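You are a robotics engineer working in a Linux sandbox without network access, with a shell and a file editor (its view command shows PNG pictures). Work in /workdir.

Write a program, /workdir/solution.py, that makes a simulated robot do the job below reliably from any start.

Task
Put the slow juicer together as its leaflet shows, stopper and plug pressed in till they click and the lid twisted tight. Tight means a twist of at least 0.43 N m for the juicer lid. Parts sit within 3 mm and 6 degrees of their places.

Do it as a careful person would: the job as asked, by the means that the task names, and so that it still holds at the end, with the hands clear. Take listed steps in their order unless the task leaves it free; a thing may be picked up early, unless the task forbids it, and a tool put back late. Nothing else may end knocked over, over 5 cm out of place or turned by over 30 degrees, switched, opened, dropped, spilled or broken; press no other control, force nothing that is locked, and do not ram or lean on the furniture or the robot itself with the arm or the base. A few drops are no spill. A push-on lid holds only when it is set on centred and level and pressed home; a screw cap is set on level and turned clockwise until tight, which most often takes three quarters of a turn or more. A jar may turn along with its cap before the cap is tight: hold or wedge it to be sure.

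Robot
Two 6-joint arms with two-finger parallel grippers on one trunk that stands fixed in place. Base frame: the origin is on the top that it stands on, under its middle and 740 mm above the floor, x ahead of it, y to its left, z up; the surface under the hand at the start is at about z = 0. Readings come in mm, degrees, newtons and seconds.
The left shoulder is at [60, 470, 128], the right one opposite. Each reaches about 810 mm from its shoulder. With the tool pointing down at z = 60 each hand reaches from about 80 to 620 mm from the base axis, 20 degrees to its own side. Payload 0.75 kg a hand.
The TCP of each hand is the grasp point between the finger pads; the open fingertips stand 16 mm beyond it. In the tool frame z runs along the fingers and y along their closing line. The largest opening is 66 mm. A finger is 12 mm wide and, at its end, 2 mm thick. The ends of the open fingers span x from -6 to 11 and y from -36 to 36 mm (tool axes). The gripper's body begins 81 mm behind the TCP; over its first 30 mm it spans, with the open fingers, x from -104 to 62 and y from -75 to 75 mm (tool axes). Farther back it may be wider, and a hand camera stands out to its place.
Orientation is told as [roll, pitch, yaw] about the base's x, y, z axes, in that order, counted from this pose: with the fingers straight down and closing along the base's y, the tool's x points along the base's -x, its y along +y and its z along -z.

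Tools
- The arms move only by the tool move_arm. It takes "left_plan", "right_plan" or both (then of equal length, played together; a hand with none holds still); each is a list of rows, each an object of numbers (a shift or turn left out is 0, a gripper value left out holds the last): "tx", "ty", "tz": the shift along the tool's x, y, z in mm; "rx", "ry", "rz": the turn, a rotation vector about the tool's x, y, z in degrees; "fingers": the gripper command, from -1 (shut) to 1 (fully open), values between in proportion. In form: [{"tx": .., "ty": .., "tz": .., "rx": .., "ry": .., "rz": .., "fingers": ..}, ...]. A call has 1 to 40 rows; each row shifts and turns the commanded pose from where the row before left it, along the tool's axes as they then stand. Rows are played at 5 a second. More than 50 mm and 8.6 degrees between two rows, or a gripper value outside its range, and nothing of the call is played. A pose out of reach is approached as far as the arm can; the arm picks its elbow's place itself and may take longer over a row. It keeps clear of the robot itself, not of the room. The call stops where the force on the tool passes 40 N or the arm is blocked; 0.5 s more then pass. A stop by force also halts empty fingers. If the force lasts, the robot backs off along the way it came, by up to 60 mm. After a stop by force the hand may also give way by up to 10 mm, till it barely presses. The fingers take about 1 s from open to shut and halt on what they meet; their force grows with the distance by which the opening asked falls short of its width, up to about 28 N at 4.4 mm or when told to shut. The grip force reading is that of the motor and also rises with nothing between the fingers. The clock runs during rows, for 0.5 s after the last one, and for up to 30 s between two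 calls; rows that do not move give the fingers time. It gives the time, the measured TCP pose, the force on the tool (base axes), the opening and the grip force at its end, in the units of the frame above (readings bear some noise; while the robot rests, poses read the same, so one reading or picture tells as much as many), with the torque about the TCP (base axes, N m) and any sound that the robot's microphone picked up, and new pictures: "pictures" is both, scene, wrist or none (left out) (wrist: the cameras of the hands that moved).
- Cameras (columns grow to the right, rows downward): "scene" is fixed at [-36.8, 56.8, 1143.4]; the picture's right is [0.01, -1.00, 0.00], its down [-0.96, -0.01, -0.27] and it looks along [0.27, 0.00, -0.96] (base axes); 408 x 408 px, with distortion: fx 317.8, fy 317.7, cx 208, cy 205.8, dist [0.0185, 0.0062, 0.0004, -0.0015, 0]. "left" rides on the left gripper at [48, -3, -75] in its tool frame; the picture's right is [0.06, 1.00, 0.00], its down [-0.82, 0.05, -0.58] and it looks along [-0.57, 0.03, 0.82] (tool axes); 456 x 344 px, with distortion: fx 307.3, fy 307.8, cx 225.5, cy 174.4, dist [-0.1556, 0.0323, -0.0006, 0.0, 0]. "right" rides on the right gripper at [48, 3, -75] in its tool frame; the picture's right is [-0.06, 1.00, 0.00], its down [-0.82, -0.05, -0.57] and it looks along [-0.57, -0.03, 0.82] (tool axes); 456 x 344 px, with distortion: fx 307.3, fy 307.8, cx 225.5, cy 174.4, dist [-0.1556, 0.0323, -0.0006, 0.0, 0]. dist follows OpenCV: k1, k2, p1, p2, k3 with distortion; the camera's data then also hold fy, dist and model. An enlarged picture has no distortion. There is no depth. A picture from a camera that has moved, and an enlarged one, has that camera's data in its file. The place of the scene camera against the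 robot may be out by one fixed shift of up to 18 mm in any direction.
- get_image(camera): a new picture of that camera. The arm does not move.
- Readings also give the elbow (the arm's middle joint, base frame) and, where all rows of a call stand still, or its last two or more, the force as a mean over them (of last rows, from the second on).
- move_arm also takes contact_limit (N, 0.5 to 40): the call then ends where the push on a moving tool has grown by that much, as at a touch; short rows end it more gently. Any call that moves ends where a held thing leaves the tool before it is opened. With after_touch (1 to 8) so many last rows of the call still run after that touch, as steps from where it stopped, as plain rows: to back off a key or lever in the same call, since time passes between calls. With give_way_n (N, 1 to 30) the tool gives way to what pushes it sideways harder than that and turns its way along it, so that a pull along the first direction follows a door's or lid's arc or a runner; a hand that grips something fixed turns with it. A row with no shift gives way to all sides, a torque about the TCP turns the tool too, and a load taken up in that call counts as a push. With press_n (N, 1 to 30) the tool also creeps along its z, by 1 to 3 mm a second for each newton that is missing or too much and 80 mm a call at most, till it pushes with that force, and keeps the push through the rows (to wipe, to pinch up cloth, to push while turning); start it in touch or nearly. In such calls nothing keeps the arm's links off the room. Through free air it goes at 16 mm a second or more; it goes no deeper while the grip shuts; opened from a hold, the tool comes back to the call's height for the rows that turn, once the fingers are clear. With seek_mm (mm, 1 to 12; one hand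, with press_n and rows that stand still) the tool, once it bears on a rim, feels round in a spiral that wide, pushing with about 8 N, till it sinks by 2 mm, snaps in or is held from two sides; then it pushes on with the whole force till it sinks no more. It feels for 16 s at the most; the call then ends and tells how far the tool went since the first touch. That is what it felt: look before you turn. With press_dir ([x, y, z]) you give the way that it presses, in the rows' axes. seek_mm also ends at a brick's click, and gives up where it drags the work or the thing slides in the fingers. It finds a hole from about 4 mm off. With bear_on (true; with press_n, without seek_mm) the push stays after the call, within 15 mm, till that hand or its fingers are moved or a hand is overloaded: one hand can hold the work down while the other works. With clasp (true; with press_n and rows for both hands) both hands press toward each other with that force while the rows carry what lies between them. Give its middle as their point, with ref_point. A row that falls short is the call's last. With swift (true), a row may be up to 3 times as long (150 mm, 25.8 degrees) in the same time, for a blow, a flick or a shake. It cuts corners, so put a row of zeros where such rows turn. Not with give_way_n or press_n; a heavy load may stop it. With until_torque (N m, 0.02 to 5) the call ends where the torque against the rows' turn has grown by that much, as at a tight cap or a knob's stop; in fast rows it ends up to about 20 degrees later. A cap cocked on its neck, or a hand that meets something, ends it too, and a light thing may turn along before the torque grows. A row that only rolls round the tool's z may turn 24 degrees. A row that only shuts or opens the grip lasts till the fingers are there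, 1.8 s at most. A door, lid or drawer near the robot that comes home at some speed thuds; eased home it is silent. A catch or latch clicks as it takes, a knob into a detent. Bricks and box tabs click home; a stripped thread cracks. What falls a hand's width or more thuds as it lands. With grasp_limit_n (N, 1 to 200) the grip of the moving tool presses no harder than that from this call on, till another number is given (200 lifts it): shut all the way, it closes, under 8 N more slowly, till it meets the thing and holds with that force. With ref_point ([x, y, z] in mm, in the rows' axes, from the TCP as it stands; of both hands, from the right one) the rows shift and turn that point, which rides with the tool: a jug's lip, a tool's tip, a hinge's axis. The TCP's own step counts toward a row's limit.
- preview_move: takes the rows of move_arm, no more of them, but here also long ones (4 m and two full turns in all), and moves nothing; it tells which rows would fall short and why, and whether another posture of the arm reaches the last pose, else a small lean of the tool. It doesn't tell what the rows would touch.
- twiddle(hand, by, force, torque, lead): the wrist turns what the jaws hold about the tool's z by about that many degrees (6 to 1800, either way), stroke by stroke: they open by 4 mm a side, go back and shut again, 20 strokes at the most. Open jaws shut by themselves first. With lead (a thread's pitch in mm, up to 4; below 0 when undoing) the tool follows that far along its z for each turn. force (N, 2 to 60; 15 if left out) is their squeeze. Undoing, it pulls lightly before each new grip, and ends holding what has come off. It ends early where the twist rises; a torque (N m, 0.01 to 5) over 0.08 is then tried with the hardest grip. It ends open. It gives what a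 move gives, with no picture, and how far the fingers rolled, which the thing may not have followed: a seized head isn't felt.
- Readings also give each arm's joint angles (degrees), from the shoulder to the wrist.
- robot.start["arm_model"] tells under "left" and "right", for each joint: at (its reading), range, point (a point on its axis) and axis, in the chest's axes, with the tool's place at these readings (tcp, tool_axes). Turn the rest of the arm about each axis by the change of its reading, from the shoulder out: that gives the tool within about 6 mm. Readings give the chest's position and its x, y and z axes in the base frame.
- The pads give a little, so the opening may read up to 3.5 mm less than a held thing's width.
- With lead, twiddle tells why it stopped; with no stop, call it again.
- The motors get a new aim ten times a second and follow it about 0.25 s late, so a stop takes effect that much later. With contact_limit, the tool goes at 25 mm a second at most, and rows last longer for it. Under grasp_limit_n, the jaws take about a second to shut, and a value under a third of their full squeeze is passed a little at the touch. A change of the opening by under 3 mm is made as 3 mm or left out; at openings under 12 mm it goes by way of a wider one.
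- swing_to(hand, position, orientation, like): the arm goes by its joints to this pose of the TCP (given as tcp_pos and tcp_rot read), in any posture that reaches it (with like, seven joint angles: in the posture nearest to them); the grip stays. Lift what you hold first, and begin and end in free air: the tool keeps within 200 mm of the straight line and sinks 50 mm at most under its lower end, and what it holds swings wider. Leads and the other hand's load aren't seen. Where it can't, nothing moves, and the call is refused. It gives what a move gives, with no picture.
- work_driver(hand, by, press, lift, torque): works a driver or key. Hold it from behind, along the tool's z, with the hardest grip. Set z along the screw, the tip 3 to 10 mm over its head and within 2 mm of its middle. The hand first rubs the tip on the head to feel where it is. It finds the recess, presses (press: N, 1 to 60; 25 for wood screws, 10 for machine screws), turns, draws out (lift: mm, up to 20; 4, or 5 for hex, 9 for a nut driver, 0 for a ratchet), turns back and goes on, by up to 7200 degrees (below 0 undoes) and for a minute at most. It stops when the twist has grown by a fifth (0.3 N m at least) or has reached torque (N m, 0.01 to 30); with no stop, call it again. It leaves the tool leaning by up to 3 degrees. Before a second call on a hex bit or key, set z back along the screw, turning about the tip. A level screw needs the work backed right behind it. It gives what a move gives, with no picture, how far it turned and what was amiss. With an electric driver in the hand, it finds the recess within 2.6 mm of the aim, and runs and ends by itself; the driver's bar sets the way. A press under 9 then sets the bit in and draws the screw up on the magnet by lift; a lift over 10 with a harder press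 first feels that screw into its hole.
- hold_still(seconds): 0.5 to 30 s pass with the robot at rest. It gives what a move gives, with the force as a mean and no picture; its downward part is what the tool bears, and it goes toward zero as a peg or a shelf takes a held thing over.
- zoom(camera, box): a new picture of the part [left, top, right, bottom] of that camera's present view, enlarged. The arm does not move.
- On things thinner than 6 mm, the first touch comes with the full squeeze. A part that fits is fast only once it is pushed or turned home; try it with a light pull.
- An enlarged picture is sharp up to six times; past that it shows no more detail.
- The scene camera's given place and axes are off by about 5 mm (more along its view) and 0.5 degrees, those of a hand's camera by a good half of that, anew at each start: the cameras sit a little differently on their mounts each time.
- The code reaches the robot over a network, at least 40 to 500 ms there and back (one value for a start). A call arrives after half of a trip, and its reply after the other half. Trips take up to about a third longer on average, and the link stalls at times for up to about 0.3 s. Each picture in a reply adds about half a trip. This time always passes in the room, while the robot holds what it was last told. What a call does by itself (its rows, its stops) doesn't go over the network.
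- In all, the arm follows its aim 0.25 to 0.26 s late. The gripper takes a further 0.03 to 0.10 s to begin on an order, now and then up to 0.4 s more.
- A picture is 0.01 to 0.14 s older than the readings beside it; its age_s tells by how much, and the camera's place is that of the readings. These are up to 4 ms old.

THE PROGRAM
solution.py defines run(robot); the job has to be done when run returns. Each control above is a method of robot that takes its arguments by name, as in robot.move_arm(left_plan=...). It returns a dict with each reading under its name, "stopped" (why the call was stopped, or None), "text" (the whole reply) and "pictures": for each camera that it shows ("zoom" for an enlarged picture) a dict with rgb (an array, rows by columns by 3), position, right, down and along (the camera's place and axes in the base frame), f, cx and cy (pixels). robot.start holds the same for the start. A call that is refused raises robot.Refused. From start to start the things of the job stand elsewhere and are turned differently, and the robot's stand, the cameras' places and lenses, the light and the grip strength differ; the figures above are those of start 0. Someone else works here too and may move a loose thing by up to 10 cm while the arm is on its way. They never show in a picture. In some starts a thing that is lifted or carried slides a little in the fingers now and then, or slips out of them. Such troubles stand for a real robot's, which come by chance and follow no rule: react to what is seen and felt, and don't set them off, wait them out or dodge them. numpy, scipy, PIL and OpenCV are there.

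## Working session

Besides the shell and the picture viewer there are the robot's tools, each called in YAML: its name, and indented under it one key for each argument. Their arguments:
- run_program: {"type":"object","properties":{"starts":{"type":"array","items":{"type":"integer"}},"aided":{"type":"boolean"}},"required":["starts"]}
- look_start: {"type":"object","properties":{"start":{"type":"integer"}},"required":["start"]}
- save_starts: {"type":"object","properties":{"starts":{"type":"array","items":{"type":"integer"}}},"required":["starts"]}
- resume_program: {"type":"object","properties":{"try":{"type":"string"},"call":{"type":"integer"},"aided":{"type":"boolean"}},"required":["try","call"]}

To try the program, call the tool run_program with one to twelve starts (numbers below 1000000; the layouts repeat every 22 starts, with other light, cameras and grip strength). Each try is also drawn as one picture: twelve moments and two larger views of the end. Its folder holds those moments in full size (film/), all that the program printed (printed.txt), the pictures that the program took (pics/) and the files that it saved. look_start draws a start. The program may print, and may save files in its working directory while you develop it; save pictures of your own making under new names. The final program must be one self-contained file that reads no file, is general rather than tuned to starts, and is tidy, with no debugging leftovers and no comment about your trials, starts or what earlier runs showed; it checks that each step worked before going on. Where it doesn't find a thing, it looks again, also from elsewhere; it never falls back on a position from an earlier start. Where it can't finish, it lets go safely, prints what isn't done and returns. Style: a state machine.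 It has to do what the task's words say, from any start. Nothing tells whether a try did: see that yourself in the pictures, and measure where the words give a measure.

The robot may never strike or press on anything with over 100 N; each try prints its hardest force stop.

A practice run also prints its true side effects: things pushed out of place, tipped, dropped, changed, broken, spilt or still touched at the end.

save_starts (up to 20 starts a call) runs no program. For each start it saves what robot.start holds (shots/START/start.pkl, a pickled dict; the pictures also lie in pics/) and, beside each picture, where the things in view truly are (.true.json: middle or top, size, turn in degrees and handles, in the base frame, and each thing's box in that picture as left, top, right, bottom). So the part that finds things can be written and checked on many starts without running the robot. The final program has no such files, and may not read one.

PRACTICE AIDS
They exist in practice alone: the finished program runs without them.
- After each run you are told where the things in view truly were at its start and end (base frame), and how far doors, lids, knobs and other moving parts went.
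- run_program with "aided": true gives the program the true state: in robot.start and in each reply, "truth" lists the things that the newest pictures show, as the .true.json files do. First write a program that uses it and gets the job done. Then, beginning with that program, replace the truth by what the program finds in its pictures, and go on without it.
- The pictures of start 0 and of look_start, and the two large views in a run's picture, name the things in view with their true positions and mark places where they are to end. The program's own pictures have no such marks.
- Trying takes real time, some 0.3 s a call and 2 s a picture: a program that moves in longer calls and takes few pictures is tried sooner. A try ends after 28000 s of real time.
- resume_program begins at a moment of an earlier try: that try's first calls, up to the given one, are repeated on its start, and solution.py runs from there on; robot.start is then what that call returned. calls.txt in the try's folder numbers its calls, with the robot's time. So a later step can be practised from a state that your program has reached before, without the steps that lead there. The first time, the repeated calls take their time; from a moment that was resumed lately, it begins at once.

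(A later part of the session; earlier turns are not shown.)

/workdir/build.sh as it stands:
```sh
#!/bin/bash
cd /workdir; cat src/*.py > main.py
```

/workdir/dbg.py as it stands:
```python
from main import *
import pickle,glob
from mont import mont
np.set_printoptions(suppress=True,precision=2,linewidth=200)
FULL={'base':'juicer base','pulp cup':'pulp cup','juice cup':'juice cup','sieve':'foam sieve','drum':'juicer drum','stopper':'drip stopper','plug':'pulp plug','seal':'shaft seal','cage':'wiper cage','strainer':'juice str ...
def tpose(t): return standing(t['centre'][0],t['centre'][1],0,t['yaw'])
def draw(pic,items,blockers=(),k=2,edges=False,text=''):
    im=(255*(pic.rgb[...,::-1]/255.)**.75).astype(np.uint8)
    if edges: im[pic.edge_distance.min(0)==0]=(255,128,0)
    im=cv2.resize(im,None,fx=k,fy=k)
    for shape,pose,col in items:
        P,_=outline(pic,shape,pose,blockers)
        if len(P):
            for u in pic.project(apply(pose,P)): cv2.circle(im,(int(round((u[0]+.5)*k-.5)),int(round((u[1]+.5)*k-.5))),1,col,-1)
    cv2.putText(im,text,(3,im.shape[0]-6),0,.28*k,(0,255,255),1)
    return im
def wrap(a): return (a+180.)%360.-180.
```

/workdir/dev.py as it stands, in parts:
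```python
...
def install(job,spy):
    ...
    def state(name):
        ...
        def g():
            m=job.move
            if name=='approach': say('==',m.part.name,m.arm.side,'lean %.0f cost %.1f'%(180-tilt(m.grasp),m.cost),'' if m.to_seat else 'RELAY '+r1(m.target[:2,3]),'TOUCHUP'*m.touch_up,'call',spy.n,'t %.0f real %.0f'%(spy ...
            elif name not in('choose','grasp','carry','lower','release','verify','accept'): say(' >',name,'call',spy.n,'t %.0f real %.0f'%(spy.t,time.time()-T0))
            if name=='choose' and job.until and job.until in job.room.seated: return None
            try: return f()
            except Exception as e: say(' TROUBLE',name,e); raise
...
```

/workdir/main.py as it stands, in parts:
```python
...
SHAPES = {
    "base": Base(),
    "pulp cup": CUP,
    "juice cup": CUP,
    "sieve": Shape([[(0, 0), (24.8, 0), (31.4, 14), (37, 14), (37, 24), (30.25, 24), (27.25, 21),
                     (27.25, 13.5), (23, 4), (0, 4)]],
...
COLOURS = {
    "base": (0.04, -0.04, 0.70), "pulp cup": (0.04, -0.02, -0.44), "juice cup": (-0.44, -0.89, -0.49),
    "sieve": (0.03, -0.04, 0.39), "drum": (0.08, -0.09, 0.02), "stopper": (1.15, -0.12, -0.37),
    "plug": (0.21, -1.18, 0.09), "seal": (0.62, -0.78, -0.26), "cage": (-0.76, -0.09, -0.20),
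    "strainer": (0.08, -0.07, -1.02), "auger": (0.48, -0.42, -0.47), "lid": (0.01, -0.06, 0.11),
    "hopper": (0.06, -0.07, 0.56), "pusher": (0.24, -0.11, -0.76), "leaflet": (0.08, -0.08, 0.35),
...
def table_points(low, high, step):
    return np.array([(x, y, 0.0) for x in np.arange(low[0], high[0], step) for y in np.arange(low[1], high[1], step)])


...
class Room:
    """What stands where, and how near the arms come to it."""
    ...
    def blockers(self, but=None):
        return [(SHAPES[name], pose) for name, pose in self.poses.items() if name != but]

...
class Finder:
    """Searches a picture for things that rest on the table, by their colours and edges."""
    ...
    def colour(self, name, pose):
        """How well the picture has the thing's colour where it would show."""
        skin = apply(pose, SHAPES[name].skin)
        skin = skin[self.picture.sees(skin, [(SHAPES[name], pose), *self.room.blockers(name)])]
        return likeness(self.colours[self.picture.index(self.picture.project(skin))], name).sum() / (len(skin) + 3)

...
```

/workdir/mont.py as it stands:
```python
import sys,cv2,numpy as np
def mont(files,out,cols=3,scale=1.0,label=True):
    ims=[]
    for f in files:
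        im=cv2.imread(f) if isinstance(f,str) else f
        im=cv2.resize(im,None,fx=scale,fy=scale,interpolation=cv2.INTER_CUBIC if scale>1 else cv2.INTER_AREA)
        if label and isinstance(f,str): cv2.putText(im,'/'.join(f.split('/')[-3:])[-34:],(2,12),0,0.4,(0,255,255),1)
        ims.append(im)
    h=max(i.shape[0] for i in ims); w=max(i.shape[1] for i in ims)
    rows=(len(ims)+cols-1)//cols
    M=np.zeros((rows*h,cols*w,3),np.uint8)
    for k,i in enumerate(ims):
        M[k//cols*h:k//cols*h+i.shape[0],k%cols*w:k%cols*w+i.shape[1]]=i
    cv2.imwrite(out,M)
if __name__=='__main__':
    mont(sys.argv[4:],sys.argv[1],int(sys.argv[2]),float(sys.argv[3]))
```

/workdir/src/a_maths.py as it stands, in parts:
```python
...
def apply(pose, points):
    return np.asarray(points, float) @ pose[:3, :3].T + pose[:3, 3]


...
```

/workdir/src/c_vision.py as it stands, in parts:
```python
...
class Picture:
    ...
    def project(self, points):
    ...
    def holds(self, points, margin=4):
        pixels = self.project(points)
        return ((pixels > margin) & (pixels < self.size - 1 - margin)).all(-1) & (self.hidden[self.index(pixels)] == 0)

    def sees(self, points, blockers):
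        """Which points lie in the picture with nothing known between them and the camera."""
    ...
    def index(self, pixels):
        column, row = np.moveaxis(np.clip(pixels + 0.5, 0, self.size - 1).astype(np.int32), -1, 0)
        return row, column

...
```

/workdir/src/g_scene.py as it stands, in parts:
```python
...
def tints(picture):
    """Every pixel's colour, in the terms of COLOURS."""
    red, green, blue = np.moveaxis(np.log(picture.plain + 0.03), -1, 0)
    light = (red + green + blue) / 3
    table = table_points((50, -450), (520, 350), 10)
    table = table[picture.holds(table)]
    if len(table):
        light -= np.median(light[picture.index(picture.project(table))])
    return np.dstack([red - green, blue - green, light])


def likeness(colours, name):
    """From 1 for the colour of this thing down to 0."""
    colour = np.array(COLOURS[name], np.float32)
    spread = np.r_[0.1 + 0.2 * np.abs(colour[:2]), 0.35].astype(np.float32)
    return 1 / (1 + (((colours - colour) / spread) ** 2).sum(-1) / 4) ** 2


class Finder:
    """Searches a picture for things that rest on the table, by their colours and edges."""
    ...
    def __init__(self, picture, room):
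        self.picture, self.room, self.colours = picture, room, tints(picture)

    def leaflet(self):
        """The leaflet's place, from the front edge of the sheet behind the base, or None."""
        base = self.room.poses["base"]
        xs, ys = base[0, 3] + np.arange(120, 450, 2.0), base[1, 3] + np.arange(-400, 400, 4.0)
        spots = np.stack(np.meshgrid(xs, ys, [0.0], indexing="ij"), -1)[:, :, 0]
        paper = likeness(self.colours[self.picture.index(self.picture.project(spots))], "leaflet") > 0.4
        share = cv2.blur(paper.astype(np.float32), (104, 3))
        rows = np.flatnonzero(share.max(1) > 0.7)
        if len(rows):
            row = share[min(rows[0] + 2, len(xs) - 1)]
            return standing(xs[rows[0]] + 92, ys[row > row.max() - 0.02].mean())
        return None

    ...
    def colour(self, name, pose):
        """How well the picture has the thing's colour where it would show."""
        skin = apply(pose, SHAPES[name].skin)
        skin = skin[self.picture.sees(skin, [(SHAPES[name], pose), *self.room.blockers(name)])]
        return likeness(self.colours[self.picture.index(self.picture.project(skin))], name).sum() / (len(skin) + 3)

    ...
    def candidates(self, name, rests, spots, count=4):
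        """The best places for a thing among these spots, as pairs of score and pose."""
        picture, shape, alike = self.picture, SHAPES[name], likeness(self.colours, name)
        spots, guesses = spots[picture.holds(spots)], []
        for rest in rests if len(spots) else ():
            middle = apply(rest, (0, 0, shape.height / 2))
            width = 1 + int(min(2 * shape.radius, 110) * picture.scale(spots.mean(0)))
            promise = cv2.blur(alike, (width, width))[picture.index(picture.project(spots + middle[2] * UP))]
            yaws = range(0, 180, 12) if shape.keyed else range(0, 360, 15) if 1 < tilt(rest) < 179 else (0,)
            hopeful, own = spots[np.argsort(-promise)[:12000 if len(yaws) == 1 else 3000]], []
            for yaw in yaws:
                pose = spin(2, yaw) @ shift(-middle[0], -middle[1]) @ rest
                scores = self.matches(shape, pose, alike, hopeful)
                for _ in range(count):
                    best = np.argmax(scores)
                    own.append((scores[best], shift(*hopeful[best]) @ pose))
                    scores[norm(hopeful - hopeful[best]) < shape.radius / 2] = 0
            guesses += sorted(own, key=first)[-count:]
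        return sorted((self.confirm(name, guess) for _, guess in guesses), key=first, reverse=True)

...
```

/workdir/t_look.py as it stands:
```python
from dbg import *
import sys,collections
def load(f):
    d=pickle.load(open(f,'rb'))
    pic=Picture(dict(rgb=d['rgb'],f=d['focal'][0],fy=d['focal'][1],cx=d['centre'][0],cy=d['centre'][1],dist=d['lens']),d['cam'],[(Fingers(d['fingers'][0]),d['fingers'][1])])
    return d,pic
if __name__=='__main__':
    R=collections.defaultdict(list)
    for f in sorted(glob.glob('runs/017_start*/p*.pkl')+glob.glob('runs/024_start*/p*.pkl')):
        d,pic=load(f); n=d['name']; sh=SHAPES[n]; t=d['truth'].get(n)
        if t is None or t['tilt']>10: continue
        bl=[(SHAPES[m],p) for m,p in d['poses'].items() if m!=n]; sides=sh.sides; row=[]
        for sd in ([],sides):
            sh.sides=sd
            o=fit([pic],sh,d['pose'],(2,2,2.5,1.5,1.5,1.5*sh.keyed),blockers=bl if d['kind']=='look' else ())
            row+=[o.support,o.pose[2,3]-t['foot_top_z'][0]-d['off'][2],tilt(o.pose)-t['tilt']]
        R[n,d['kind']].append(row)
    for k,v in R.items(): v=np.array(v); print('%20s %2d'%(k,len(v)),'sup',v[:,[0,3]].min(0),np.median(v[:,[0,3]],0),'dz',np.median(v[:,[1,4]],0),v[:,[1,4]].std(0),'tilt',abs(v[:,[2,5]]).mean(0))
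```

```bash
cd /workdir; sed -i "s/'TOUCHUP'\*m.touch_up/'TOUCHUP'*bool(m.touch_up)/" dev.py; cut -c1-220 runs/025_start4/log.txt; echo; head -40 runs/025_start7/log.txt | cut -c1-220; ls runs/025_start7 | head -40
```

```text
 > survey call 0 t 0 real 0
  find False missing []
 > calibrate call 11 t 15 real 48
 off [3.4 3.4] yaw -0.2 [0.1 0.4 -0.4 0.0 -1.7 -1.7 -2.0 2.8 -0.6 0.2 -0.0 0.1 -0.3 5.2 0.7 -0.2 -0.1 -0.1] [0.4 0.1 -0.3 -0.7 -2.7 -1.8 -9.2 2.0 0.3 -0.1 0.0 0.3 0.7 0.6 2.8 -0.0 0.1 -0.0]
 > survey call 56 t 207 real 179
  find True missing []
== pulp cup right lean 0 cost 0.0   call 64 t 216 real 191
  look pulp cup  sup 0.92 seen 0.46 col 0.32 [-0.9 -1.6 -1.2] at [340.6 -496.4] z-1.2 tilt 0.3 T[340.0 -497.0] z0 tilt 0 yaw 97
   [75] come_down [0.2 1.0 -0.1] P -8 -10 -5 -12 -11 -7 -8
  hold sup 0.92 seen 0.30 k 1.00 n 1 [-0.2 -0.6 0.1 1.8 0.4 1.2] open 3.4 tilt 2.3 at [338.7 -497.3] z24.1 T[338.0 -498.0] z23 tilt 3 yaw 96
  hold sup 0.92 seen 0.31 k 1.00 n 1 [0.0 0.0 0.1 0.2 0.2 -0.1] open 3.4 tilt 1.3 at [294.4 -200.4] z36.2 T[294.0 -201.0] z36 tilt 1 yaw 160
   [86] come_down  0.0 foot [-0.4 0.3 0.0] tilt 0.4 [0.6 0.7 6.0] 3.1 P -5 -6 -6 -3 -5
  look pulp cup  sup 0.92 seen 0.47 col 0.18 [-1.4 -0.2 -0.7] at [294.6 -199.1] z11.3 tilt 0.2 T[294.0 -199.0] z12 tilt 0 yaw 160
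== juice cup right lean 10 cost 0.3   call 91 t 259 real 221
  look juice cup  sup 0.93 seen 0.56 col 0.24 [0.3 0.4 -0.2] at [141.5 -270.7] z-0.2 tilt 0.1 T[140.0 -271.0] z0 tilt 0 yaw -119
   [102] come_down [0.8 0.2 -0.7] P -16 -13 -11 -11 -10 -12 -12
  hold sup 0.97 seen 0.29 k 1.00 n 1 [0.1 0.6 0.0 -1.9 -0.1 1.8] open 2.2 tilt 2.3 at [137.8 -274.4] z27.1 T[137.0 -274.0] z25 tilt 2 yaw -121
  hold sup 0.89 seen 0.29 k 1.00 n 1 [0.0 -0.1 0.3 -0.0 0.1 -0.0] open 2.2 tilt 1.0 at [281.2 61.1] z35.7 T[281.0 61.0] z36 tilt 1 yaw -101
   [119] come_down  -0.1 foot [0.2 -0.5 -0.1] tilt 0.0 [0.5 -0.1 2.3] 2.2 P -7 -5 -2 -3
  look juice cup  sup 0.86 seen 0.54 col 0.26 [-0.2 -1.1 -0.8] at [281.9 63.5] z11.2 tilt 0.4 T[281.0 63.0] z12 tilt 0 yaw -101
== sieve right lean 10 cost 0.6   call 124 t 305 real 261
  look sieve  sup 0.96 seen 0.45 col 0.18 [0.5 0.3 -0.1] at [120.3 -163.5] z-0.1 tilt 0.1 T[119.0 -164.0] z0 tilt 0 yaw 83
   [134] come_down [-1.3 0.2 -0.8] P -5 -2 -4 -2 -1 -4
    [136] MOVED sieve [119.0 -164.0 12.0] [117.0 -168.0 15.0] 5
  hold sup 0.80 seen 0.21 k 0.64 n 5 [2.2 0.0 0.9 -2.1 -0.0 3.7] open 5.3 tilt 2.9 at [119.2 -170.5] z25.0 T[117.0 -170.0] z16 tilt 8 yaw 77
  hold sup 0.82 seen 0.22 k 0.64 n 5 [-1.0 0.0 1.0 -0.5 2.3 2.1] open 5.3 tilt 2.4 at [281.6 62.1] z106.5 T[280.0 63.0] z100 tilt 5 yaw 83
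   [154] come_down  -0.0 foot [0.5 0.4 -0.0] tilt 0.5 [3.4 11.7 9.8] 6.2 P -18 -16 -13 -10 -8 -5 -3 -1
    [156] MOVED sieve [281.0 64.0 83.0] [281.0 63.0 80.0] 0
  look sieve  sup 0.95 seen 0.45 col 0.52 [-0.4 -0.3 -0.5] at [281.5 63.5] z67.5 tilt 0.4 T[281.0 63.0] z68 tilt 0 yaw 83
== drum left lean 10 cost 0.5   call 159 t 354 real 313
  look drum  sup 0.74 seen 0.40 col 0.68 [1.4 -0.3 0.2] at [454.6 179.3] z0.2 tilt 0.6 T[454.0 179.0] z0 tilt 0 yaw -89
   [171] come_down [0.0 0.6 0.4] P -2 -1 -3 -4 -2 -2 -0
    [172] MOVED drum [454.0 179.0 25.0] [451.0 181.0 25.0] 0
  hold sup 0.77 seen 0.27 k 1.00 n 1 [-0.1 0.9 1.0 0.3 -0.4 4.2] open 2.4 tilt 1.0 at [448.2 184.3] z19.3 T[448.0 184.0] z18 tilt 1 yaw -94
  hold sup 0.70 seen 0.27 k 1.00 n 1 [0.0 0.1 -0.2 -0.2 0.1 0.1] open 2.4 tilt 1.6 at [288.3 -66.4] z150.3 T[288.0 -66.0] z147 tilt 2 yaw -87
   [197] come_down  0.2 foot [0.0 0.1 0.2] tilt 0.5 [7.2 -17.0 -1.9] 2.4 P -24 -22 -21 -22 -22 -21 -19 -20 -20 -21 -21 -20 -20
  look drum  sup 0.70 seen 0.36 col 0.49 [-1.2 -0.0 1.8] at [287.9 -66.8] z106.8 tilt 0.6 T[288.0 -67.0] z105 tilt 0 yaw -86
== stopper left lean 20 cost 2.7   call 202 t 422 real 370
  look stopper  sup 1.00 seen 0.54 col 0.49 [0.2 -0.7 -1.0] at [409.4 -11.2] z-1.0 tilt 0.0 T[409.0 -12.0] z0 tilt 0 yaw 149
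   [212] come_down [-0.9 1.5 -3.0] P -0 -1 -5 -3 -1 1
  hold sup 1.00 seen 0.41 k 1.00 n 3 [-0.5 -1.0 0.8 -0.7 -0.1 -1.2] open 17.5 tilt 2.1 at [407.9 -9.9] z23.3 T[407.0 -10.0] z25 tilt 1 yaw 149
  hold sup 0.83 seen 0.47 k 0.93 n 3 [0.5 -0.0 -1.1 0.5 -0.1 0.4] open 17.5 tilt 0.8 at [284.0 13.8] z164.0 T[284.0 14.0] z164 tilt 1 yaw -178
     spouts sup 0.80 seen 0.27 [0.1 0.3] yaw 0.5 T[288.0 -67.0] z105 tilt 0 yaw -86
   [232] come_down  8.3 foot [1.6 -2.6 8.3] tilt 0.4 [6.3 -7.5 20.7] 18.2 P 0 -2 -2 2 4 5 8
  hold sup 0.92 seen 0.49 k 1.00 n 3 [-0.2 -0.1 0.5 0.4 0.1 0.5] open 18.2 tilt 0.2 at [285.2 9.9] z135.5 T[285.0 10.0] z137 tilt 0 yaw -178
   [251] come_down  0.7 foot [0.1 -1.1 0.7] tilt 1.6 [4.0 -8.5 20.8] 18.2 P -19 -16 -12 -8 -4 -3 0 2 4 4 5 7
   [252] press 10 tips [-0.0 -1.4 10.8] elbow 85 [0.7 -3.3 12.2] 18.2
   [253] press 14 tips [0.0 -1.4 10.7] elbow 85 [3.1 -4.8 20.6] 18.2
   [254] press 18 tips [0.1 -1.5 10.8] elbow 86 [2.3 -5.3 23.7] 18.2
  look stopper  sup 0.95 seen 0.61 col 0.54 [-0.1 -1.4 -0.3] at [284.3 9.9] z118.7 tilt 0.5 T[284.0 10.0] z120 tilt 0 yaw -178
 > click call 260 t 499 real 457
    [268] MOVED drum [288.0 -67.0 131.0] [289.0 -69.0 130.0] 0
    [272] MOVED stopper [284.0 10.0 132.0] [284.0 9.0 130.0] 0
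    [272] snap None
   [272] come_down [0.3 -1.0 1.7] P -4 -3 -3 -1 -1 -1 1 3 5 9
  look stopper  sup 0.89 seen 0.53 col 0.32 [0.1 -0.3 -1.3] at [284.3 9.5] z117.4 tilt 0.8 T[284.0 10.0] z119 tilt 0 yaw -176
== plug right lean 30 cost 2.5   call 277 t 520 real 482
  look plug  sup 0.87 seen 0.78 col 0.25 [1.2 -0.4 -1.0] at [488.5 20.7] z-1.0 tilt 0.1 T[487.0 20.0] z0 tilt 0 yaw 94
   [288] come_down [-0.5 -1.3 -1.4] P -2 -3 -2 -1 -1
  hold sup 0.78 seen 0.48 k 1.00 n 3 [-0.7 0.1 1.1 -0.0 -0.2 -0.0] open 25.2 tilt 0.9 at [488.0 20.2] z19.7 T[486.0 18.0] z21 tilt 1 yaw 94
  hold sup 0.75 seen 0.47 k 1.00 n 3 [-0.1 -0.0 0.2 -0.2 -0.0 0.2] open 25.2 tilt 1.0 at [291.4 -146.7] z162.8 T[291.0 -149.0] z164 tilt 1 yaw 143
     spouts sup 0.63 seen 0.47 [-0.4 -0.9] yaw 1.2 T[289.0 -68.0] z105 tilt 0 yaw -87
    [305] MOVED drum [289.0 -69.0 130.0] [289.0 -67.0 130.0] 0
    [306] MOVED stopper [284.0 9.0 130.0] [283.0 11.0 130.0] 0
   [309] come_down  7.0 foot [1.5 3.0 7.0] tilt 1.4 [-1.1 0.9 21.6] 26.2 P -6 -6 -4 -2 0 3 6 8
  hold sup 0.74 seen 0.52 k 1.00 n 3 [0.1 0.0 -1.0 -0.0 3.5 0.1] open 26.2 tilt 3.1 at [295.3 -148.3] z137.4 T[295.0 -150.0] z137 tilt 4 yaw 144
    [326] MOVED drum [289.0 -67.0 130.0] [289.0 -69.0 130.0] 0
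    [326] MOVED stopper [283.0 11.0 130.0] [284.0 9.0 130.0] 0
   [328] come_down  1.9 foot [0.3 2.7 1.9] tilt 1.7 [1.0 -1.2 24.6] 26.2 P -20 -13 -7 -1 3 5 4 6 8
   [329] press 10 tips [-0.1 2.6 12.9] elbow 117 [-1.6 -0.4 16.9] 26.2
   [330] press 14 tips [-0.1 2.6 12.8] elbow 117 [0.7 1.1 18.3] 26.2
   [331] press 18 tips [0.2 2.9 12.7] elbow 117 [-0.1 -0.8 22.9] 26.2
    [334] MOVED plug [294.0 -147.0 133.0] [294.0 -147.0 131.0] 0
  look plug  sup 0.73 seen 0.76 col 0.43 [0.3 1.7 1.0] at [294.8 -145.9] z120.0 tilt 0.2 T[294.0 -147.0] z120 tilt 0 yaw 144
 > click call 337 t 612 real 581
    [345] MOVED drum [289.0 -69.0 130.0] [289.0 -67.0 130.0] 0
    [345] MOVED stopper [284.0 9.0 130.0] [284.0 11.0 130.0] 0
    [345] MOVED plug [294.0 -147.0 131.0] [295.0 -145.0 131.0] 1
    [346] snap None
   [347] come_down [0.4 1.3 2.9] P -5 -4 -4 -6 -2 -0 3 7
    [350] MOVED plug [295.0 -145.0 131.0] [294.0 -147.0 130.0] 0
  look plug  sup 0.80 seen 0.80 col 0.45 [-0.3 0.3 -1.5] at [294.5 -145.6] z118.5 tilt 0.1 T[294.0 -147.0] z119 tilt 0 yaw 143
END t 630 real 603 calls 353
   base T[289.0 -67.0] z0 tilt 0 yaw -87
   pulp cup T[294.0 -199.0] z12 tilt 0 yaw 160
   juice cup T[281.0 64.0] z12 tilt 0 yaw -102
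   sieve T[281.0 63.0] z68 tilt 0 yaw 83
   drum T[289.0 -68.0] z105 tilt 0 yaw -87
   stopper T[285.0 10.0] z119 tilt 0 yaw -177
   plug T[294.0 -147.0] z119 tilt 0 yaw 143
   seal T[163.0 -9.0] z0 tilt 0 yaw 30
   cage T[320.0 -349.0] z0 tilt 0 yaw -144
   strainer T[613.0 -373.0] z0 tilt 0 yaw -140
   auger T[475.0 -465.0] z0 tilt 0 yaw -180
   lid T[191.0 239.0] z0 tilt 0 yaw -87
   hopper T[471.0 -191.0] z0 tilt 0 yaw -91
   pusher T[107.0 53.0] z0 tilt 0 yaw -22

 > survey call 0 t 0 real 0
  find False missing []
 > calibrate call 11 t 16 real 45
 off [-2.6 5.8] yaw -1.3 [-0.5 0.5 -0.3 5.4 -0.4 1.1 1.8 -2.8 -1.8 0.2 -0.6 -0.4 -1.8 1.0 3.0 -0.0 -0.2 -0.0] [-0.1 0.2 -0.4 3.6 -1.0 0.1 -17.2 -1.4 0.1 0.2 0.0 -0.1 1.3 -0.7 -7.4 0.1 0.3 0.1]
 > survey call 56 t 211 real 178
  find True missing []
== pulp cup right lean 0 cost 0.0   call 64 t 220 real 191
  look pulp cup  sup 0.94 seen 0.53 col 0.27 [0.0 -0.8 -0.1] at [311.1 -457.2] z-0.1 tilt 0.0 T[313.0 -457.0] z0 tilt 0 yaw -117
   [75] come_down [-0.8 -0.1 -0.8] P -6 -3 -3 -4 -4 -6 -2
    [76] MOVED pulp cup [313.0 -457.0 35.0] [311.0 -458.0 35.0] 0
  hold sup 0.91 seen 0.29 k 1.00 n 1 [0.3 -1.2 0.1 0.9 0.1 -2.7] open 3.4 tilt 1.2 at [306.5 -457.4] z27.2 T[309.0 -457.0] z26 tilt 1 yaw -113
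  hold sup 0.95 seen 0.29 k 1.00 n 1 [-0.0 -0.0 -0.1 0.4 -0.0 0.2] open 3.4 tilt 0.8 at [352.2 -177.3] z36.2 T[353.0 -178.0] z35 tilt 1 yaw -68
   [93] come_down  0.1 foot [0.4 1.0 0.1] tilt 0.3 [-1.0 -1.4 5.3] 3.4 P -5 -3 -5 -5 -5
  look pulp cup  sup 0.93 seen 0.50 col 0.26 [-1.0 0.4 -0.8] at [353.9 -177.4] z11.2 tilt 0.0 T[355.0 -177.0] z12 tilt 0 yaw -67
== juice cup right lean 20 cost 1.4   call 98 t 274 real 229
  look juice cup  sup 0.96 seen 0.51 col 0.13 [0.8 -0.4 -0.5] at [295.5 -337.6] z-0.5 tilt 0.3 T[297.0 -338.0] z0 tilt 0 yaw -91
   [108] come_down [0.2 0.1 -0.0] P -11 -5 -7 -8 -8 -7
    [109] MOVED juice cup [297.0 -338.0 35.0] [295.0 -338.0 36.0] 1
  hold sup 0.93 seen 0.32 k 1.00 n 1 [0.3 2.0 -0.2 2.2 -0.3 1.8] open 3.0 tilt 1.2 at [291.2 -337.5] z27.7 T[292.0 -338.0] z27 tilt 1 yaw -94
  hold sup 0.85 seen 0.33 k 1.00 n 1 [-0.0 0.0 -0.1 0.3 -0.3 -0.4] open 3.0 tilt 1.8 at [339.1 80.0] z26.0 T[338.0 81.0] z26 tilt 2 yaw -73
   [124] come_down  -0.2 foot [0.2 0.1 -0.2] tilt 0.5 [7.0 15.8 6.9] 3.0 P -21 -20 -18 -17 -15 -15 -13 -10 -8
  look juice cup  sup 0.94 seen 0.53 col 0.23 [0.9 -0.1 -0.8] at [341.9 85.6] z11.2 tilt 0.2 T[341.0 85.0] z12 tilt 0 yaw -73
== sieve right lean 20 cost 1.8   call 129 t 320 real 270
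  look sieve FAILED sup 0.96 seen 0.46 col 0.11 [-0.2 1.1 -0.5] at [106.8 -201.1] z-0.5 tilt 0.1 T[108.0 -203.0] z0 tilt 0 yaw 71
 TROUBLE approach the sieve is not where it was
 > recover call 131 t 326 real 274
 > survey call 131 t 326 real 274
  find True missing [] 
    sieve 0.99 at [107.0 -202.2] z-0.0 tilt 0 T[108.0 -203.0] z0 tilt 0 yaw 71
== sieve right lean 20 cost 1.8   call 140 t 338 real 289
  look sieve FAILED sup 0.97 seen 0.46 col 0.11 [0.2 1.3 -0.5] at [107.1 -200.9] z-0.5 tilt 0.2 T[108.0 -203.0] z0 tilt 0 yaw 71
 TROUBLE approach the sieve is not where it was
 > recover call 143 t 355 real 299
 > survey call 143 t 355 real 299
  find True missing [] 
    sieve 0.99 at [106.9 -202.2] z-0.0 tilt 0 T[108.0 -203.0] z0 tilt 0 yaw 71
== sieve right lean 20 cost 1.8   call 152 t 365 real 315
  look sieve FAILED sup 0.98 seen 0.45 col 0.11 [-0.2 1.1 -0.3] at [106.7 -201.1] z-0.3 tilt 0.1 T[108.0 -203.0] z0 tilt 0 yaw 71
 TROUBLE approach the sieve is not where it was
 > recover call 155 t 383 real 324
calls.txt
d001_find.jpg
d002_find.jpg
d003_pulpcup_look.jpg
d004_pulpcup_hold.jpg
d005_pulpcup_hold.jpg
d006_pulpcup_look.jpg
d007_juicecup_look.jpg
d008_juicecup_hold.jpg
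d009_juicecup_hold.jpg
d010_juicecup_look.jpg
d011_sieve_look.jpg
d012_find.jpg
d013_sieve_look.jpg
d014_find.jpg
d015_sieve_look.jpg
d016_find.jpg
d017_sieve_look.jpg
d018_find.jpg
d019_sieve_look.jpg
d020_find.jpg
d021_sieve_look.jpg
d022_find.jpg
d023_sieve_look.jpg
d024_find.jpg
d025_sieve_look.jpg
d026_find.jpg
d027_sieve_look.jpg
f012.pkl
f014.pkl
f016.pkl
f018.pkl
f020.pkl
f022.pkl
f024.pkl
f026.pkl
film
film.png
log.txt
p003.pkl
```

```bash
cd /workdir; cat > t_col.py <<'E'
from t_look import *
R=collections.defaultdict(list)
for f in sorted(glob.glob('runs/017_start*/p*.pkl')+glob.glob('runs/024_start*/p*.pkl')+glob.glob('runs/025_start*/p*.pkl')):
    d,pic=load(f); n=d['name']; sh=SHAPES[n]
    if d['kind']!='look': continue
    room=Room(); room.poses=d['poses']; F=Finder(pic,room)
    skin=apply(d['pose'],sh.skin); skin=skin[pic.sees(skin,[(sh,d['pose']),*room.blockers(n)])]
    if len(skin)<3: print(f,n,'none'); continue
    px=pic.index(pic.project(skin)); c=np.median(F.colours[px],0)
    R[n].append((f.split('/')[1][-6:],c,F.colour(n,d['pose']),np.median(pic.rgb[px],0),len(skin)))
for n,v in R.items():
    print(n,COLOURS[n]); seen=set()
    for s,c,l,rgb,k in v:
        if (s,round(c[2],1)) not in seen: print('   ',s,c,'%.2f'%l,rgb,k)
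        seen.add((s,round(c[2],1)))
E
python t_col.py | head -150
```

```text
pulp cup (0.04, -0.02, -0.44)
    start0 [-0.03  0.05 -0.5 ] 0.36 [51. 55. 57.] 51
    start0 [-0.03  0.03  0.47] 0.15 [84. 85. 86.] 49
    start1 [0.02 0.07 0.26] 0.25 [59. 58. 65.] 53
    start1 [0.02 0.07 0.45] 0.18 [90.  88.5 98.5] 54
    start2 [0.01 0.05 0.63] 0.15 [73. 68. 64.] 55
    start2 [0.01 0.05 0.11] 0.34 [66.  65.5 69. ] 54
    start3 [-0.05  0.09  0.44] 0.14 [50.  52.5 59. ] 48
    start5 [0.03 0.01 0.44] 0.25 [60.  58.5 58.5] 52
    start4 [-0.05  0.06  0.06] 0.32 [56.5 61.  66.5] 46
    start4 [-0.02  0.04  0.42] 0.18 [60.5 63.5 68.5] 48
    start6 [ 0.11 -0.03  0.33] 0.26 [57. 52. 49.] 57
    start6 [ 0.1  -0.02  0.38] 0.21 [60. 54. 54.] 55
    start7 [0.   0.01 0.34] 0.27 [70. 70. 72.] 53
juice cup (-0.44, -0.89, -0.49)
    start0 [-0.62 -0.85  0.4 ] 0.13 [ 51.5 113.5  40. ] 46
    start0 [-0.62 -0.85  0.08] 0.20 [48. 94. 42.] 45
    start1 [-0.56 -0.83  0.16] 0.24 [ 50.5 103.   37.5] 52
    start1 [-0.6  -0.84 -0.15] 0.30 [46.5 91.  36. ] 44
    start2 [-0.62 -0.91  0.36] 0.14 [60. 92. 35.] 49
    start2 [-0.62 -0.88 -0.17] 0.26 [37.5 71.  29. ] 48
    start3 [-0.63 -0.84  0.51] 0.14 [ 51.5 100.   41.5] 46
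    start3 [-0.67 -0.81 -0.05] 0.21 [47. 91. 42.] 45
    start5 [-0.6  -0.92  0.16] 0.18 [44. 92. 30.] 56
    start5 [-0.63 -0.94 -0.13] 0.27 [47. 87. 32.] 51
    start4 [-0.61 -0.86  0.22] 0.24 [42.5 86.5 30. ] 48
    start4 [-0.63 -0.88 -0.07] 0.26 [37. 69. 25.] 47
    start6 [-0.54 -0.96  0.27] 0.17 [37.  72.  22.5] 50
    start6 [-0.52 -0.87  0.08] 0.30 [29.5 48.  18.5] 52
    start7 [-0.61 -0.92  0.39] 0.13 [ 58.5 110.   38. ] 48
    start7 [-0.57 -0.9  -0.26] 0.23 [51.  85.5 39.5] 42
sieve (0.03, -0.04, 0.39)
    start0 [-0.   -0.01  1.04] 0.27 [162. 152. 145.] 48
    start0 [-0.    0.    0.75] 0.47 [145.  147.  146.5] 58
    start1 [0.04 0.03 1.24] 0.22 [183. 175. 181.] 56
    start1 [0.03 0.02 0.33] 0.63 [165.5 161.5 164.5] 58
    start1 [-0.07  0.1   0.7 ] 0.26 [146.  157.5 174.5] 52
    start2 [ 0.02 -0.    1.23] 0.20 [137. 113. 111.] 53
    start2 [ 0.02 -0.01  0.2 ] 0.54 [105.5 104.5 104. ] 58
    start3 [-0.03  0.04  1.  ] 0.27 [152.5 155.  159.5] 52
    start3 [-0.03  0.03  0.32] 0.54 [141. 146. 151.] 53
    start3 [-0.03  0.02  0.37] 0.51 [170.5 177.5 183.5] 56
    start5 [ 0.02 -0.03  1.24] 0.22 [176. 171. 167.] 57
    start5 [ 0.02 -0.03  0.18] 0.62 [172. 169. 160.] 57
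    start5 [ 0.01 -0.01  0.73] 0.51 [174.5 171.  161.5] 52
    start0 [ 0.02 -0.02  0.77] 0.47 [134.  131.5 126. ] 52
    start0 [ 0.01 -0.02  0.59] 0.52 [140.  137.5 135.5] 56
    start0 [ 0.02 -0.03  1.21] 0.27 [149. 145. 135.] 53
    start0 [ 0.02 -0.03  0.88] 0.41 [133.5 130.  124. ] 56
    start4 [-0.02 -0.01  1.33] 0.18 [134.  141.5 138.5] 52
    start4 [-0.02  0.    0.5 ] 0.52 [126.  132.5 133. ] 54
    start6 [ 0.09 -0.06  1.35] 0.16 [133.  116.5 108. ] 56
    start6 [ 0.08 -0.05  0.68] 0.45 [93. 84. 79.] 57
    start7 [ 0.01 -0.03  1.47] 0.11 [170.5 164.  157. ] 54
drum (0.08, -0.09, 0.02)
    start0 [ 0.07 -0.06  0.07] 0.70 [144. 129. 117.] 97
    start0 [-0.   -0.03  0.28] 0.55 [187. 190. 184.] 67
    start1 [0.02 0.03 0.25] 0.45 [121.5 117.5 120.5] 76
    start2 [ 0.07 -0.04  0.01] 0.71 [113.5 106.  102. ] 68
    start2 [-0.02 -0.01  0.17] 0.53 [120.5 123.  121.5] 58
    start3 [ 0.03 -0.01  0.23] 0.54 [150. 140. 135.] 91
    start3 [-0.04  0.01  0.3 ] 0.39 [189. 197. 201.] 73
    start5 [ 0.09 -0.05  0.13] 0.72 [157. 136. 128.] 61
    start5 [ 0.01 -0.03  0.75] 0.23 [184.5 180.5 178. ] 66
    start4 [ 0.06 -0.06  0.12] 0.68 [114. 104.  94.] 73
    start4 [-0.02 -0.04  0.35] 0.49 [154.  155.5 147.5] 58
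    start6 [ 0.09 -0.05  0.19] 0.67 [121.  112.  106.5] 68
    start6 [ 0.   -0.05  0.35] 0.52 [124.5 124.5 119. ] 66
stopper (1.15, -0.12, -0.37)
    start0 [ 1.05 -0.11  0.44] 0.25 [166.   55.5  46. ] 68
    start0 [ 0.95 -0.04 -0.2 ] 0.51 [181.  64.  61.] 67
    start1 [ 1.04 -0.06 -0.12] 0.53 [194.  64.  64.] 65
    start1 [ 1.01  0.02 -0.26] 0.45 [213.  73.  74.] 63
    start2 [ 1.06 -0.15  0.8 ] 0.07 [160.5  56.   50. ] 64
    start3 [ 1.05 -0.07  0.25] 0.34 [187.   76.5  66.5] 70
    start3 [ 0.97  0.03 -0.27] 0.37 [207.  79.  83.] 67
    start5 [ 1.11 -0.06  0.38] 0.20 [187.  60.  56.] 65
    start5 [ 1.01 -0.04 -0.32] 0.56 [185.  69.  64.] 65
    start4 [ 1.09 -0.17 -0.11] 0.49 [141.  49.  36.] 59
    start4 [ 1.1  -0.05  0.22] 0.32 [146.  47.  44.] 58
    start6 [ 1.17 -0.04  0.46] 0.22 [136.  36.  30.] 67
    start6 [ 1.16 -0.03 -0.3 ] 0.46 [127.   36.5  35.5] 66
plug (0.21, -1.18, 0.09)
    start0 [ 0.12 -1.01  0.75] 0.29 [217.  189.5  65. ] 64
    start0 [ 0.06 -0.79  0.12] 0.38 [232. 217.  90.] 63
    start1 [ 0.17 -0.91  0.09] 0.60 [226.5 190.5  69. ] 64
    start1 [ 0.12 -0.77  0.21] 0.44 [252.  223.5  99. ] 64
    start3 [ 0.09 -1.    0.07] 0.54 [190.5 174.   57.5] 58
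    start3 [ 0.05 -0.73  0.16] 0.32 [195. 186.  83.] 59
    start5 [ 0.17 -1.16  0.07] 0.73 [194. 163.  43.] 64
    start4 [ 0.21 -1.27  0.92] 0.25 [169. 129.  38.] 75
    start4 [ 0.09 -0.91  0.15] 0.43 [192.5 176.   60.5] 76
    start6 [ 0.28 -1.27 -0.04] 0.60 [160.5 120.   29. ] 64
    start6 [ 0.22 -1.24  0.08] 0.72 [184. 143.  39.] 65
seal (0.62, -0.78, -0.26)
    start0 [ 0.53 -0.67  0.3 ] 0.31 [163.5  90.5  44. ] 86
    start0 [ 0.46 -0.51 -0.22] 0.46 [167. 105.  51.] 60
    start1 [ 0.47 -0.5  -0.28] 0.37 [158.   97.5  50.5] 86
    start1 [ 0.44 -0.41 -0.05] 0.43 [216.  137.5  83.5] 60
    start3 [ 0.48 -0.6   0.12] 0.37 [156.   89.5  46.5] 86
    start3 [ 0.36 -0.58  0.02] 0.30 [194. 135.  66.] 75
    start5 [ 0.59 -0.78 -0.13] 0.59 [168.   84.   39.5] 86
    start5 [ 0.44 -0.48 -0.22] 0.49 [191. 114.  55.] 67
    start5 [ 0.49 -0.52 -0.28] 0.53 [186. 108.  52.] 67
cage (-0.76, -0.09, -0.2)
    start0 [-0.75 -0.03  0.37] 0.28 [ 74. 164. 156.] 31
    start0 [-0.54 -0.02  0.46] 0.21 [ 75. 148. 145.] 28
strainer (0.08, -0.07, -1.02)
    start0 [ 0.01 -0.01 -0.66] 0.40 [29. 28. 26.] 43
    start0 [ 0.11 -0.06 -0.26] 0.17 [51. 42. 39.] 37
auger (0.48, -0.42, -0.47)
    start0 [ 0.4  -0.42 -0.32] 0.49 [146.  95.  58.] 51
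    start0 [ 0.37 -0.33 -0.14] 0.43 [125.   80.5  52.5] 40
lid (0.01, -0.06, 0.11)
    start0 [-0.01 -0.02  0.1 ] 0.76 [144. 147. 146.] 127
hopper (0.06, -0.07, 0.56)
    start0 [-0.   -0.03  0.29] 0.52 [212.5 211.  204. ] 36
    start0 [-0.01 -0.02 -0.25] 0.13 [203.  201.5 196. ] 36
    start0 [ 0.01 -0.06  0.37] 0.63 [159. 158. 147.] 35
pusher (0.24, -0.11, -0.76)
    start0 [ 0.23 -0.12 -0.7 ] 0.40 [35. 26. 21.] 61
    start0 [ 0.   -0.   -0.93] 0.20 [45.5 45.  44.5] 40
```

```bash
cd /workdir; python mont.py tmp/m.png 3 0.5 runs/025_start7/d011* runs/025_start7/d007* runs/025_start7/d003* runs/025_start4/d011* runs/025_start4/d006* runs/025_start6/d011*
```

```text
(no output)
```

View /workdir/tmp/m.png

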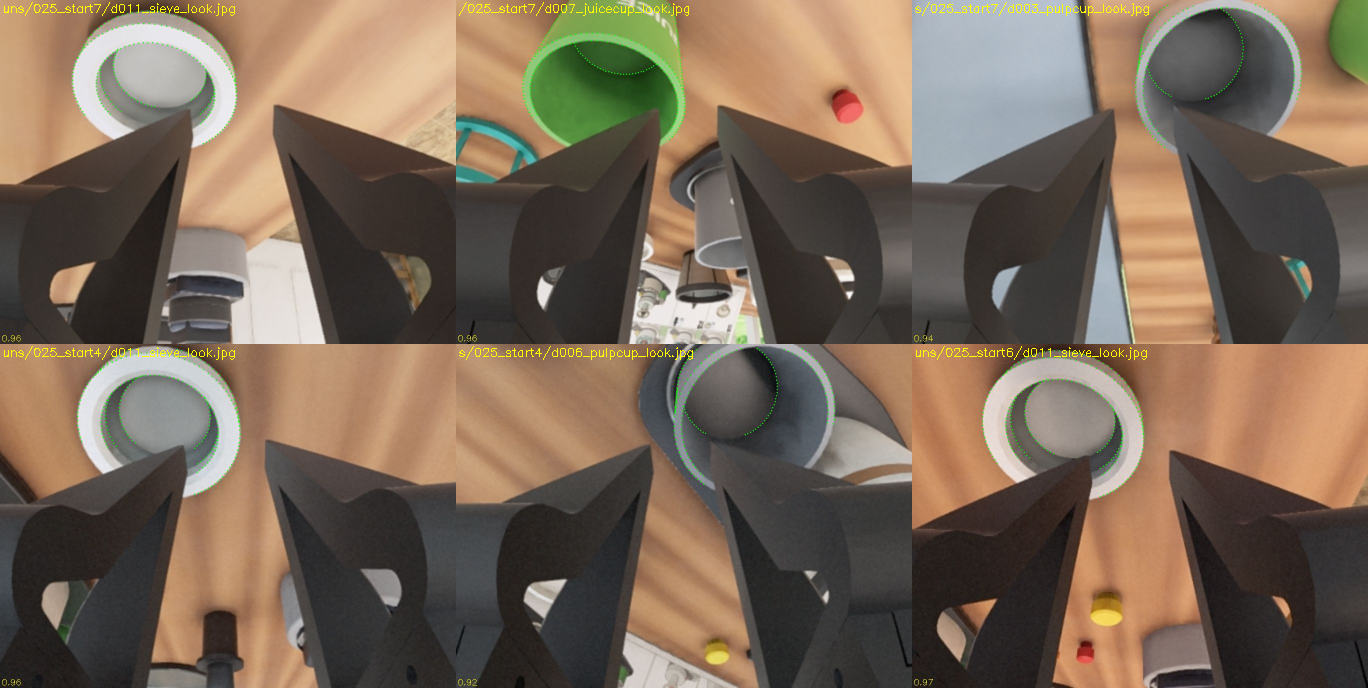

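```bash
cd /workdir; cat > edit.py <<'E'
def sub(f,a,b,c=1):
    f='/workdir/src/'+f if '/' not in f else f
    s=open(f).read(); assert s.count(a)>=1,(f,a); assert c==0 or s.count(a)==1,('ambiguous',f,a); open(f,'w').write(s.replace(a,b))
E
python - <<'E'
from edit import sub
sub('g_scene.py','''    """Every pixel's colour, in the terms of COLOURS."""
    red, green, blue = np.moveaxis(np.log(picture.plain + 0.03), -1, 0)
    light = (red + green + blue) / 3
    table = table_points((50, -450), (520, 350), 10)
    table = table[picture.holds(table)]
    if len(table):
        light -= np.median(light[picture.index(picture.project(table))])
    return np.dstack([red - green, blue - green, light])
''','''    """Every pixel's colour, in the terms of COLOURS."""
    red, green, blue = np.moveaxis(np.log(picture.plain + 0.03), -1, 0)
    light = (red + green + blue) / 3
    table = table_points((50, -450), (520, 350), 10)
    table = table[picture.sees(table, ())]
    light -= np.median(light[picture.index(picture.project(table))] if len(table) else light)
    return np.dstack([red - green, blue - green, light])
''')
sub('g_scene.py','''def likeness(colours, name):
    """From 1 for the colour of this thing down to 0."""
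    colour = np.array(COLOURS[name], np.float32)
    spread = np.r_[0.1 + 0.2 * np.abs(colour[:2]), 0.35].astype(np.float32)
    return 1 / (1 + (((colours - colour) / spread) ** 2).sum(-1) / 4) ** 2


''','')
sub('g_scene.py','''        self.picture, self.room, self.colours = picture, room, tints(picture)

''','''        self.picture, self.room, self.colours = picture, room, tints(picture)
        self.shade = 1.0 if picture.blockers else 0.35     # a hand casts shadows, and its camera sees little table

    def likeness(self, colours, name):
        """From 1 for the colour of this thing down to 0."""
        colour = np.array(COLOURS[name], np.float32)
        spread = np.r_[0.1 + 0.2 * np.abs(colour[:2]), self.shade].astype(np.float32)
        return 1 / (1 + (((colours - colour) / spread) ** 2).sum(-1) / 4) ** 2

''')
sub('g_scene.py','paper = likeness(','paper = self.likeness(')
sub('g_scene.py','''        return likeness(self.colours[self.picture.index(self.picture.project(skin))], name).sum() / (len(skin) + 3)''','''        colours = self.colours[self.picture.index(self.picture.project(skin))]
        return self.likeness(colours, name).sum() / (len(skin) + 3)''')
sub('g_scene.py','SHAPES[name], likeness(','SHAPES[name], self.likeness(')
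E
./build.sh; cat > t_col2.py <<'E'
from t_look import *
R=collections.defaultdict(list); W=collections.defaultdict(list)
for f in sorted(glob.glob('runs/017_start*/p*.pkl')+glob.glob('runs/024_start*/p*.pkl')+glob.glob('runs/025_start*/p*.pkl')):
    d,pic=load(f); n=d['name']; sh=SHAPES[n]
    if d['kind']!='look': continue
    room=Room(); room.poses=d['poses']; F=Finder(pic,room)
    R[n].append(F.colour(n,d['pose']))
    if 'cup' in n:
        room.poses.pop(n,0); W[n].append(F.colour('pulp cup' if n=='juice cup' else 'juice cup',d['pose']))
for n,v in R.items(): print(n,np.min(v).round(2),np.median(v).round(2),np.max(W[n]+[0]).round(2))
E
python t_col2.py
```

```text
pulp cup 0.43 0.58 0.04
juice cup 0.31 0.39 0.04
sieve 0.35 0.76 0
drum 0.25 0.68 0
stopper 0.44 0.61 0
plug 0.34 0.61 0
seal 0.39 0.48 0
cage 0.46 0.5 0
strainer 0.54 0.55 0
auger 0.55 0.56 0
lid 0.73 0.76 0
hopper 0.6 0.72 0
pusher 0.25 0.36 0
```

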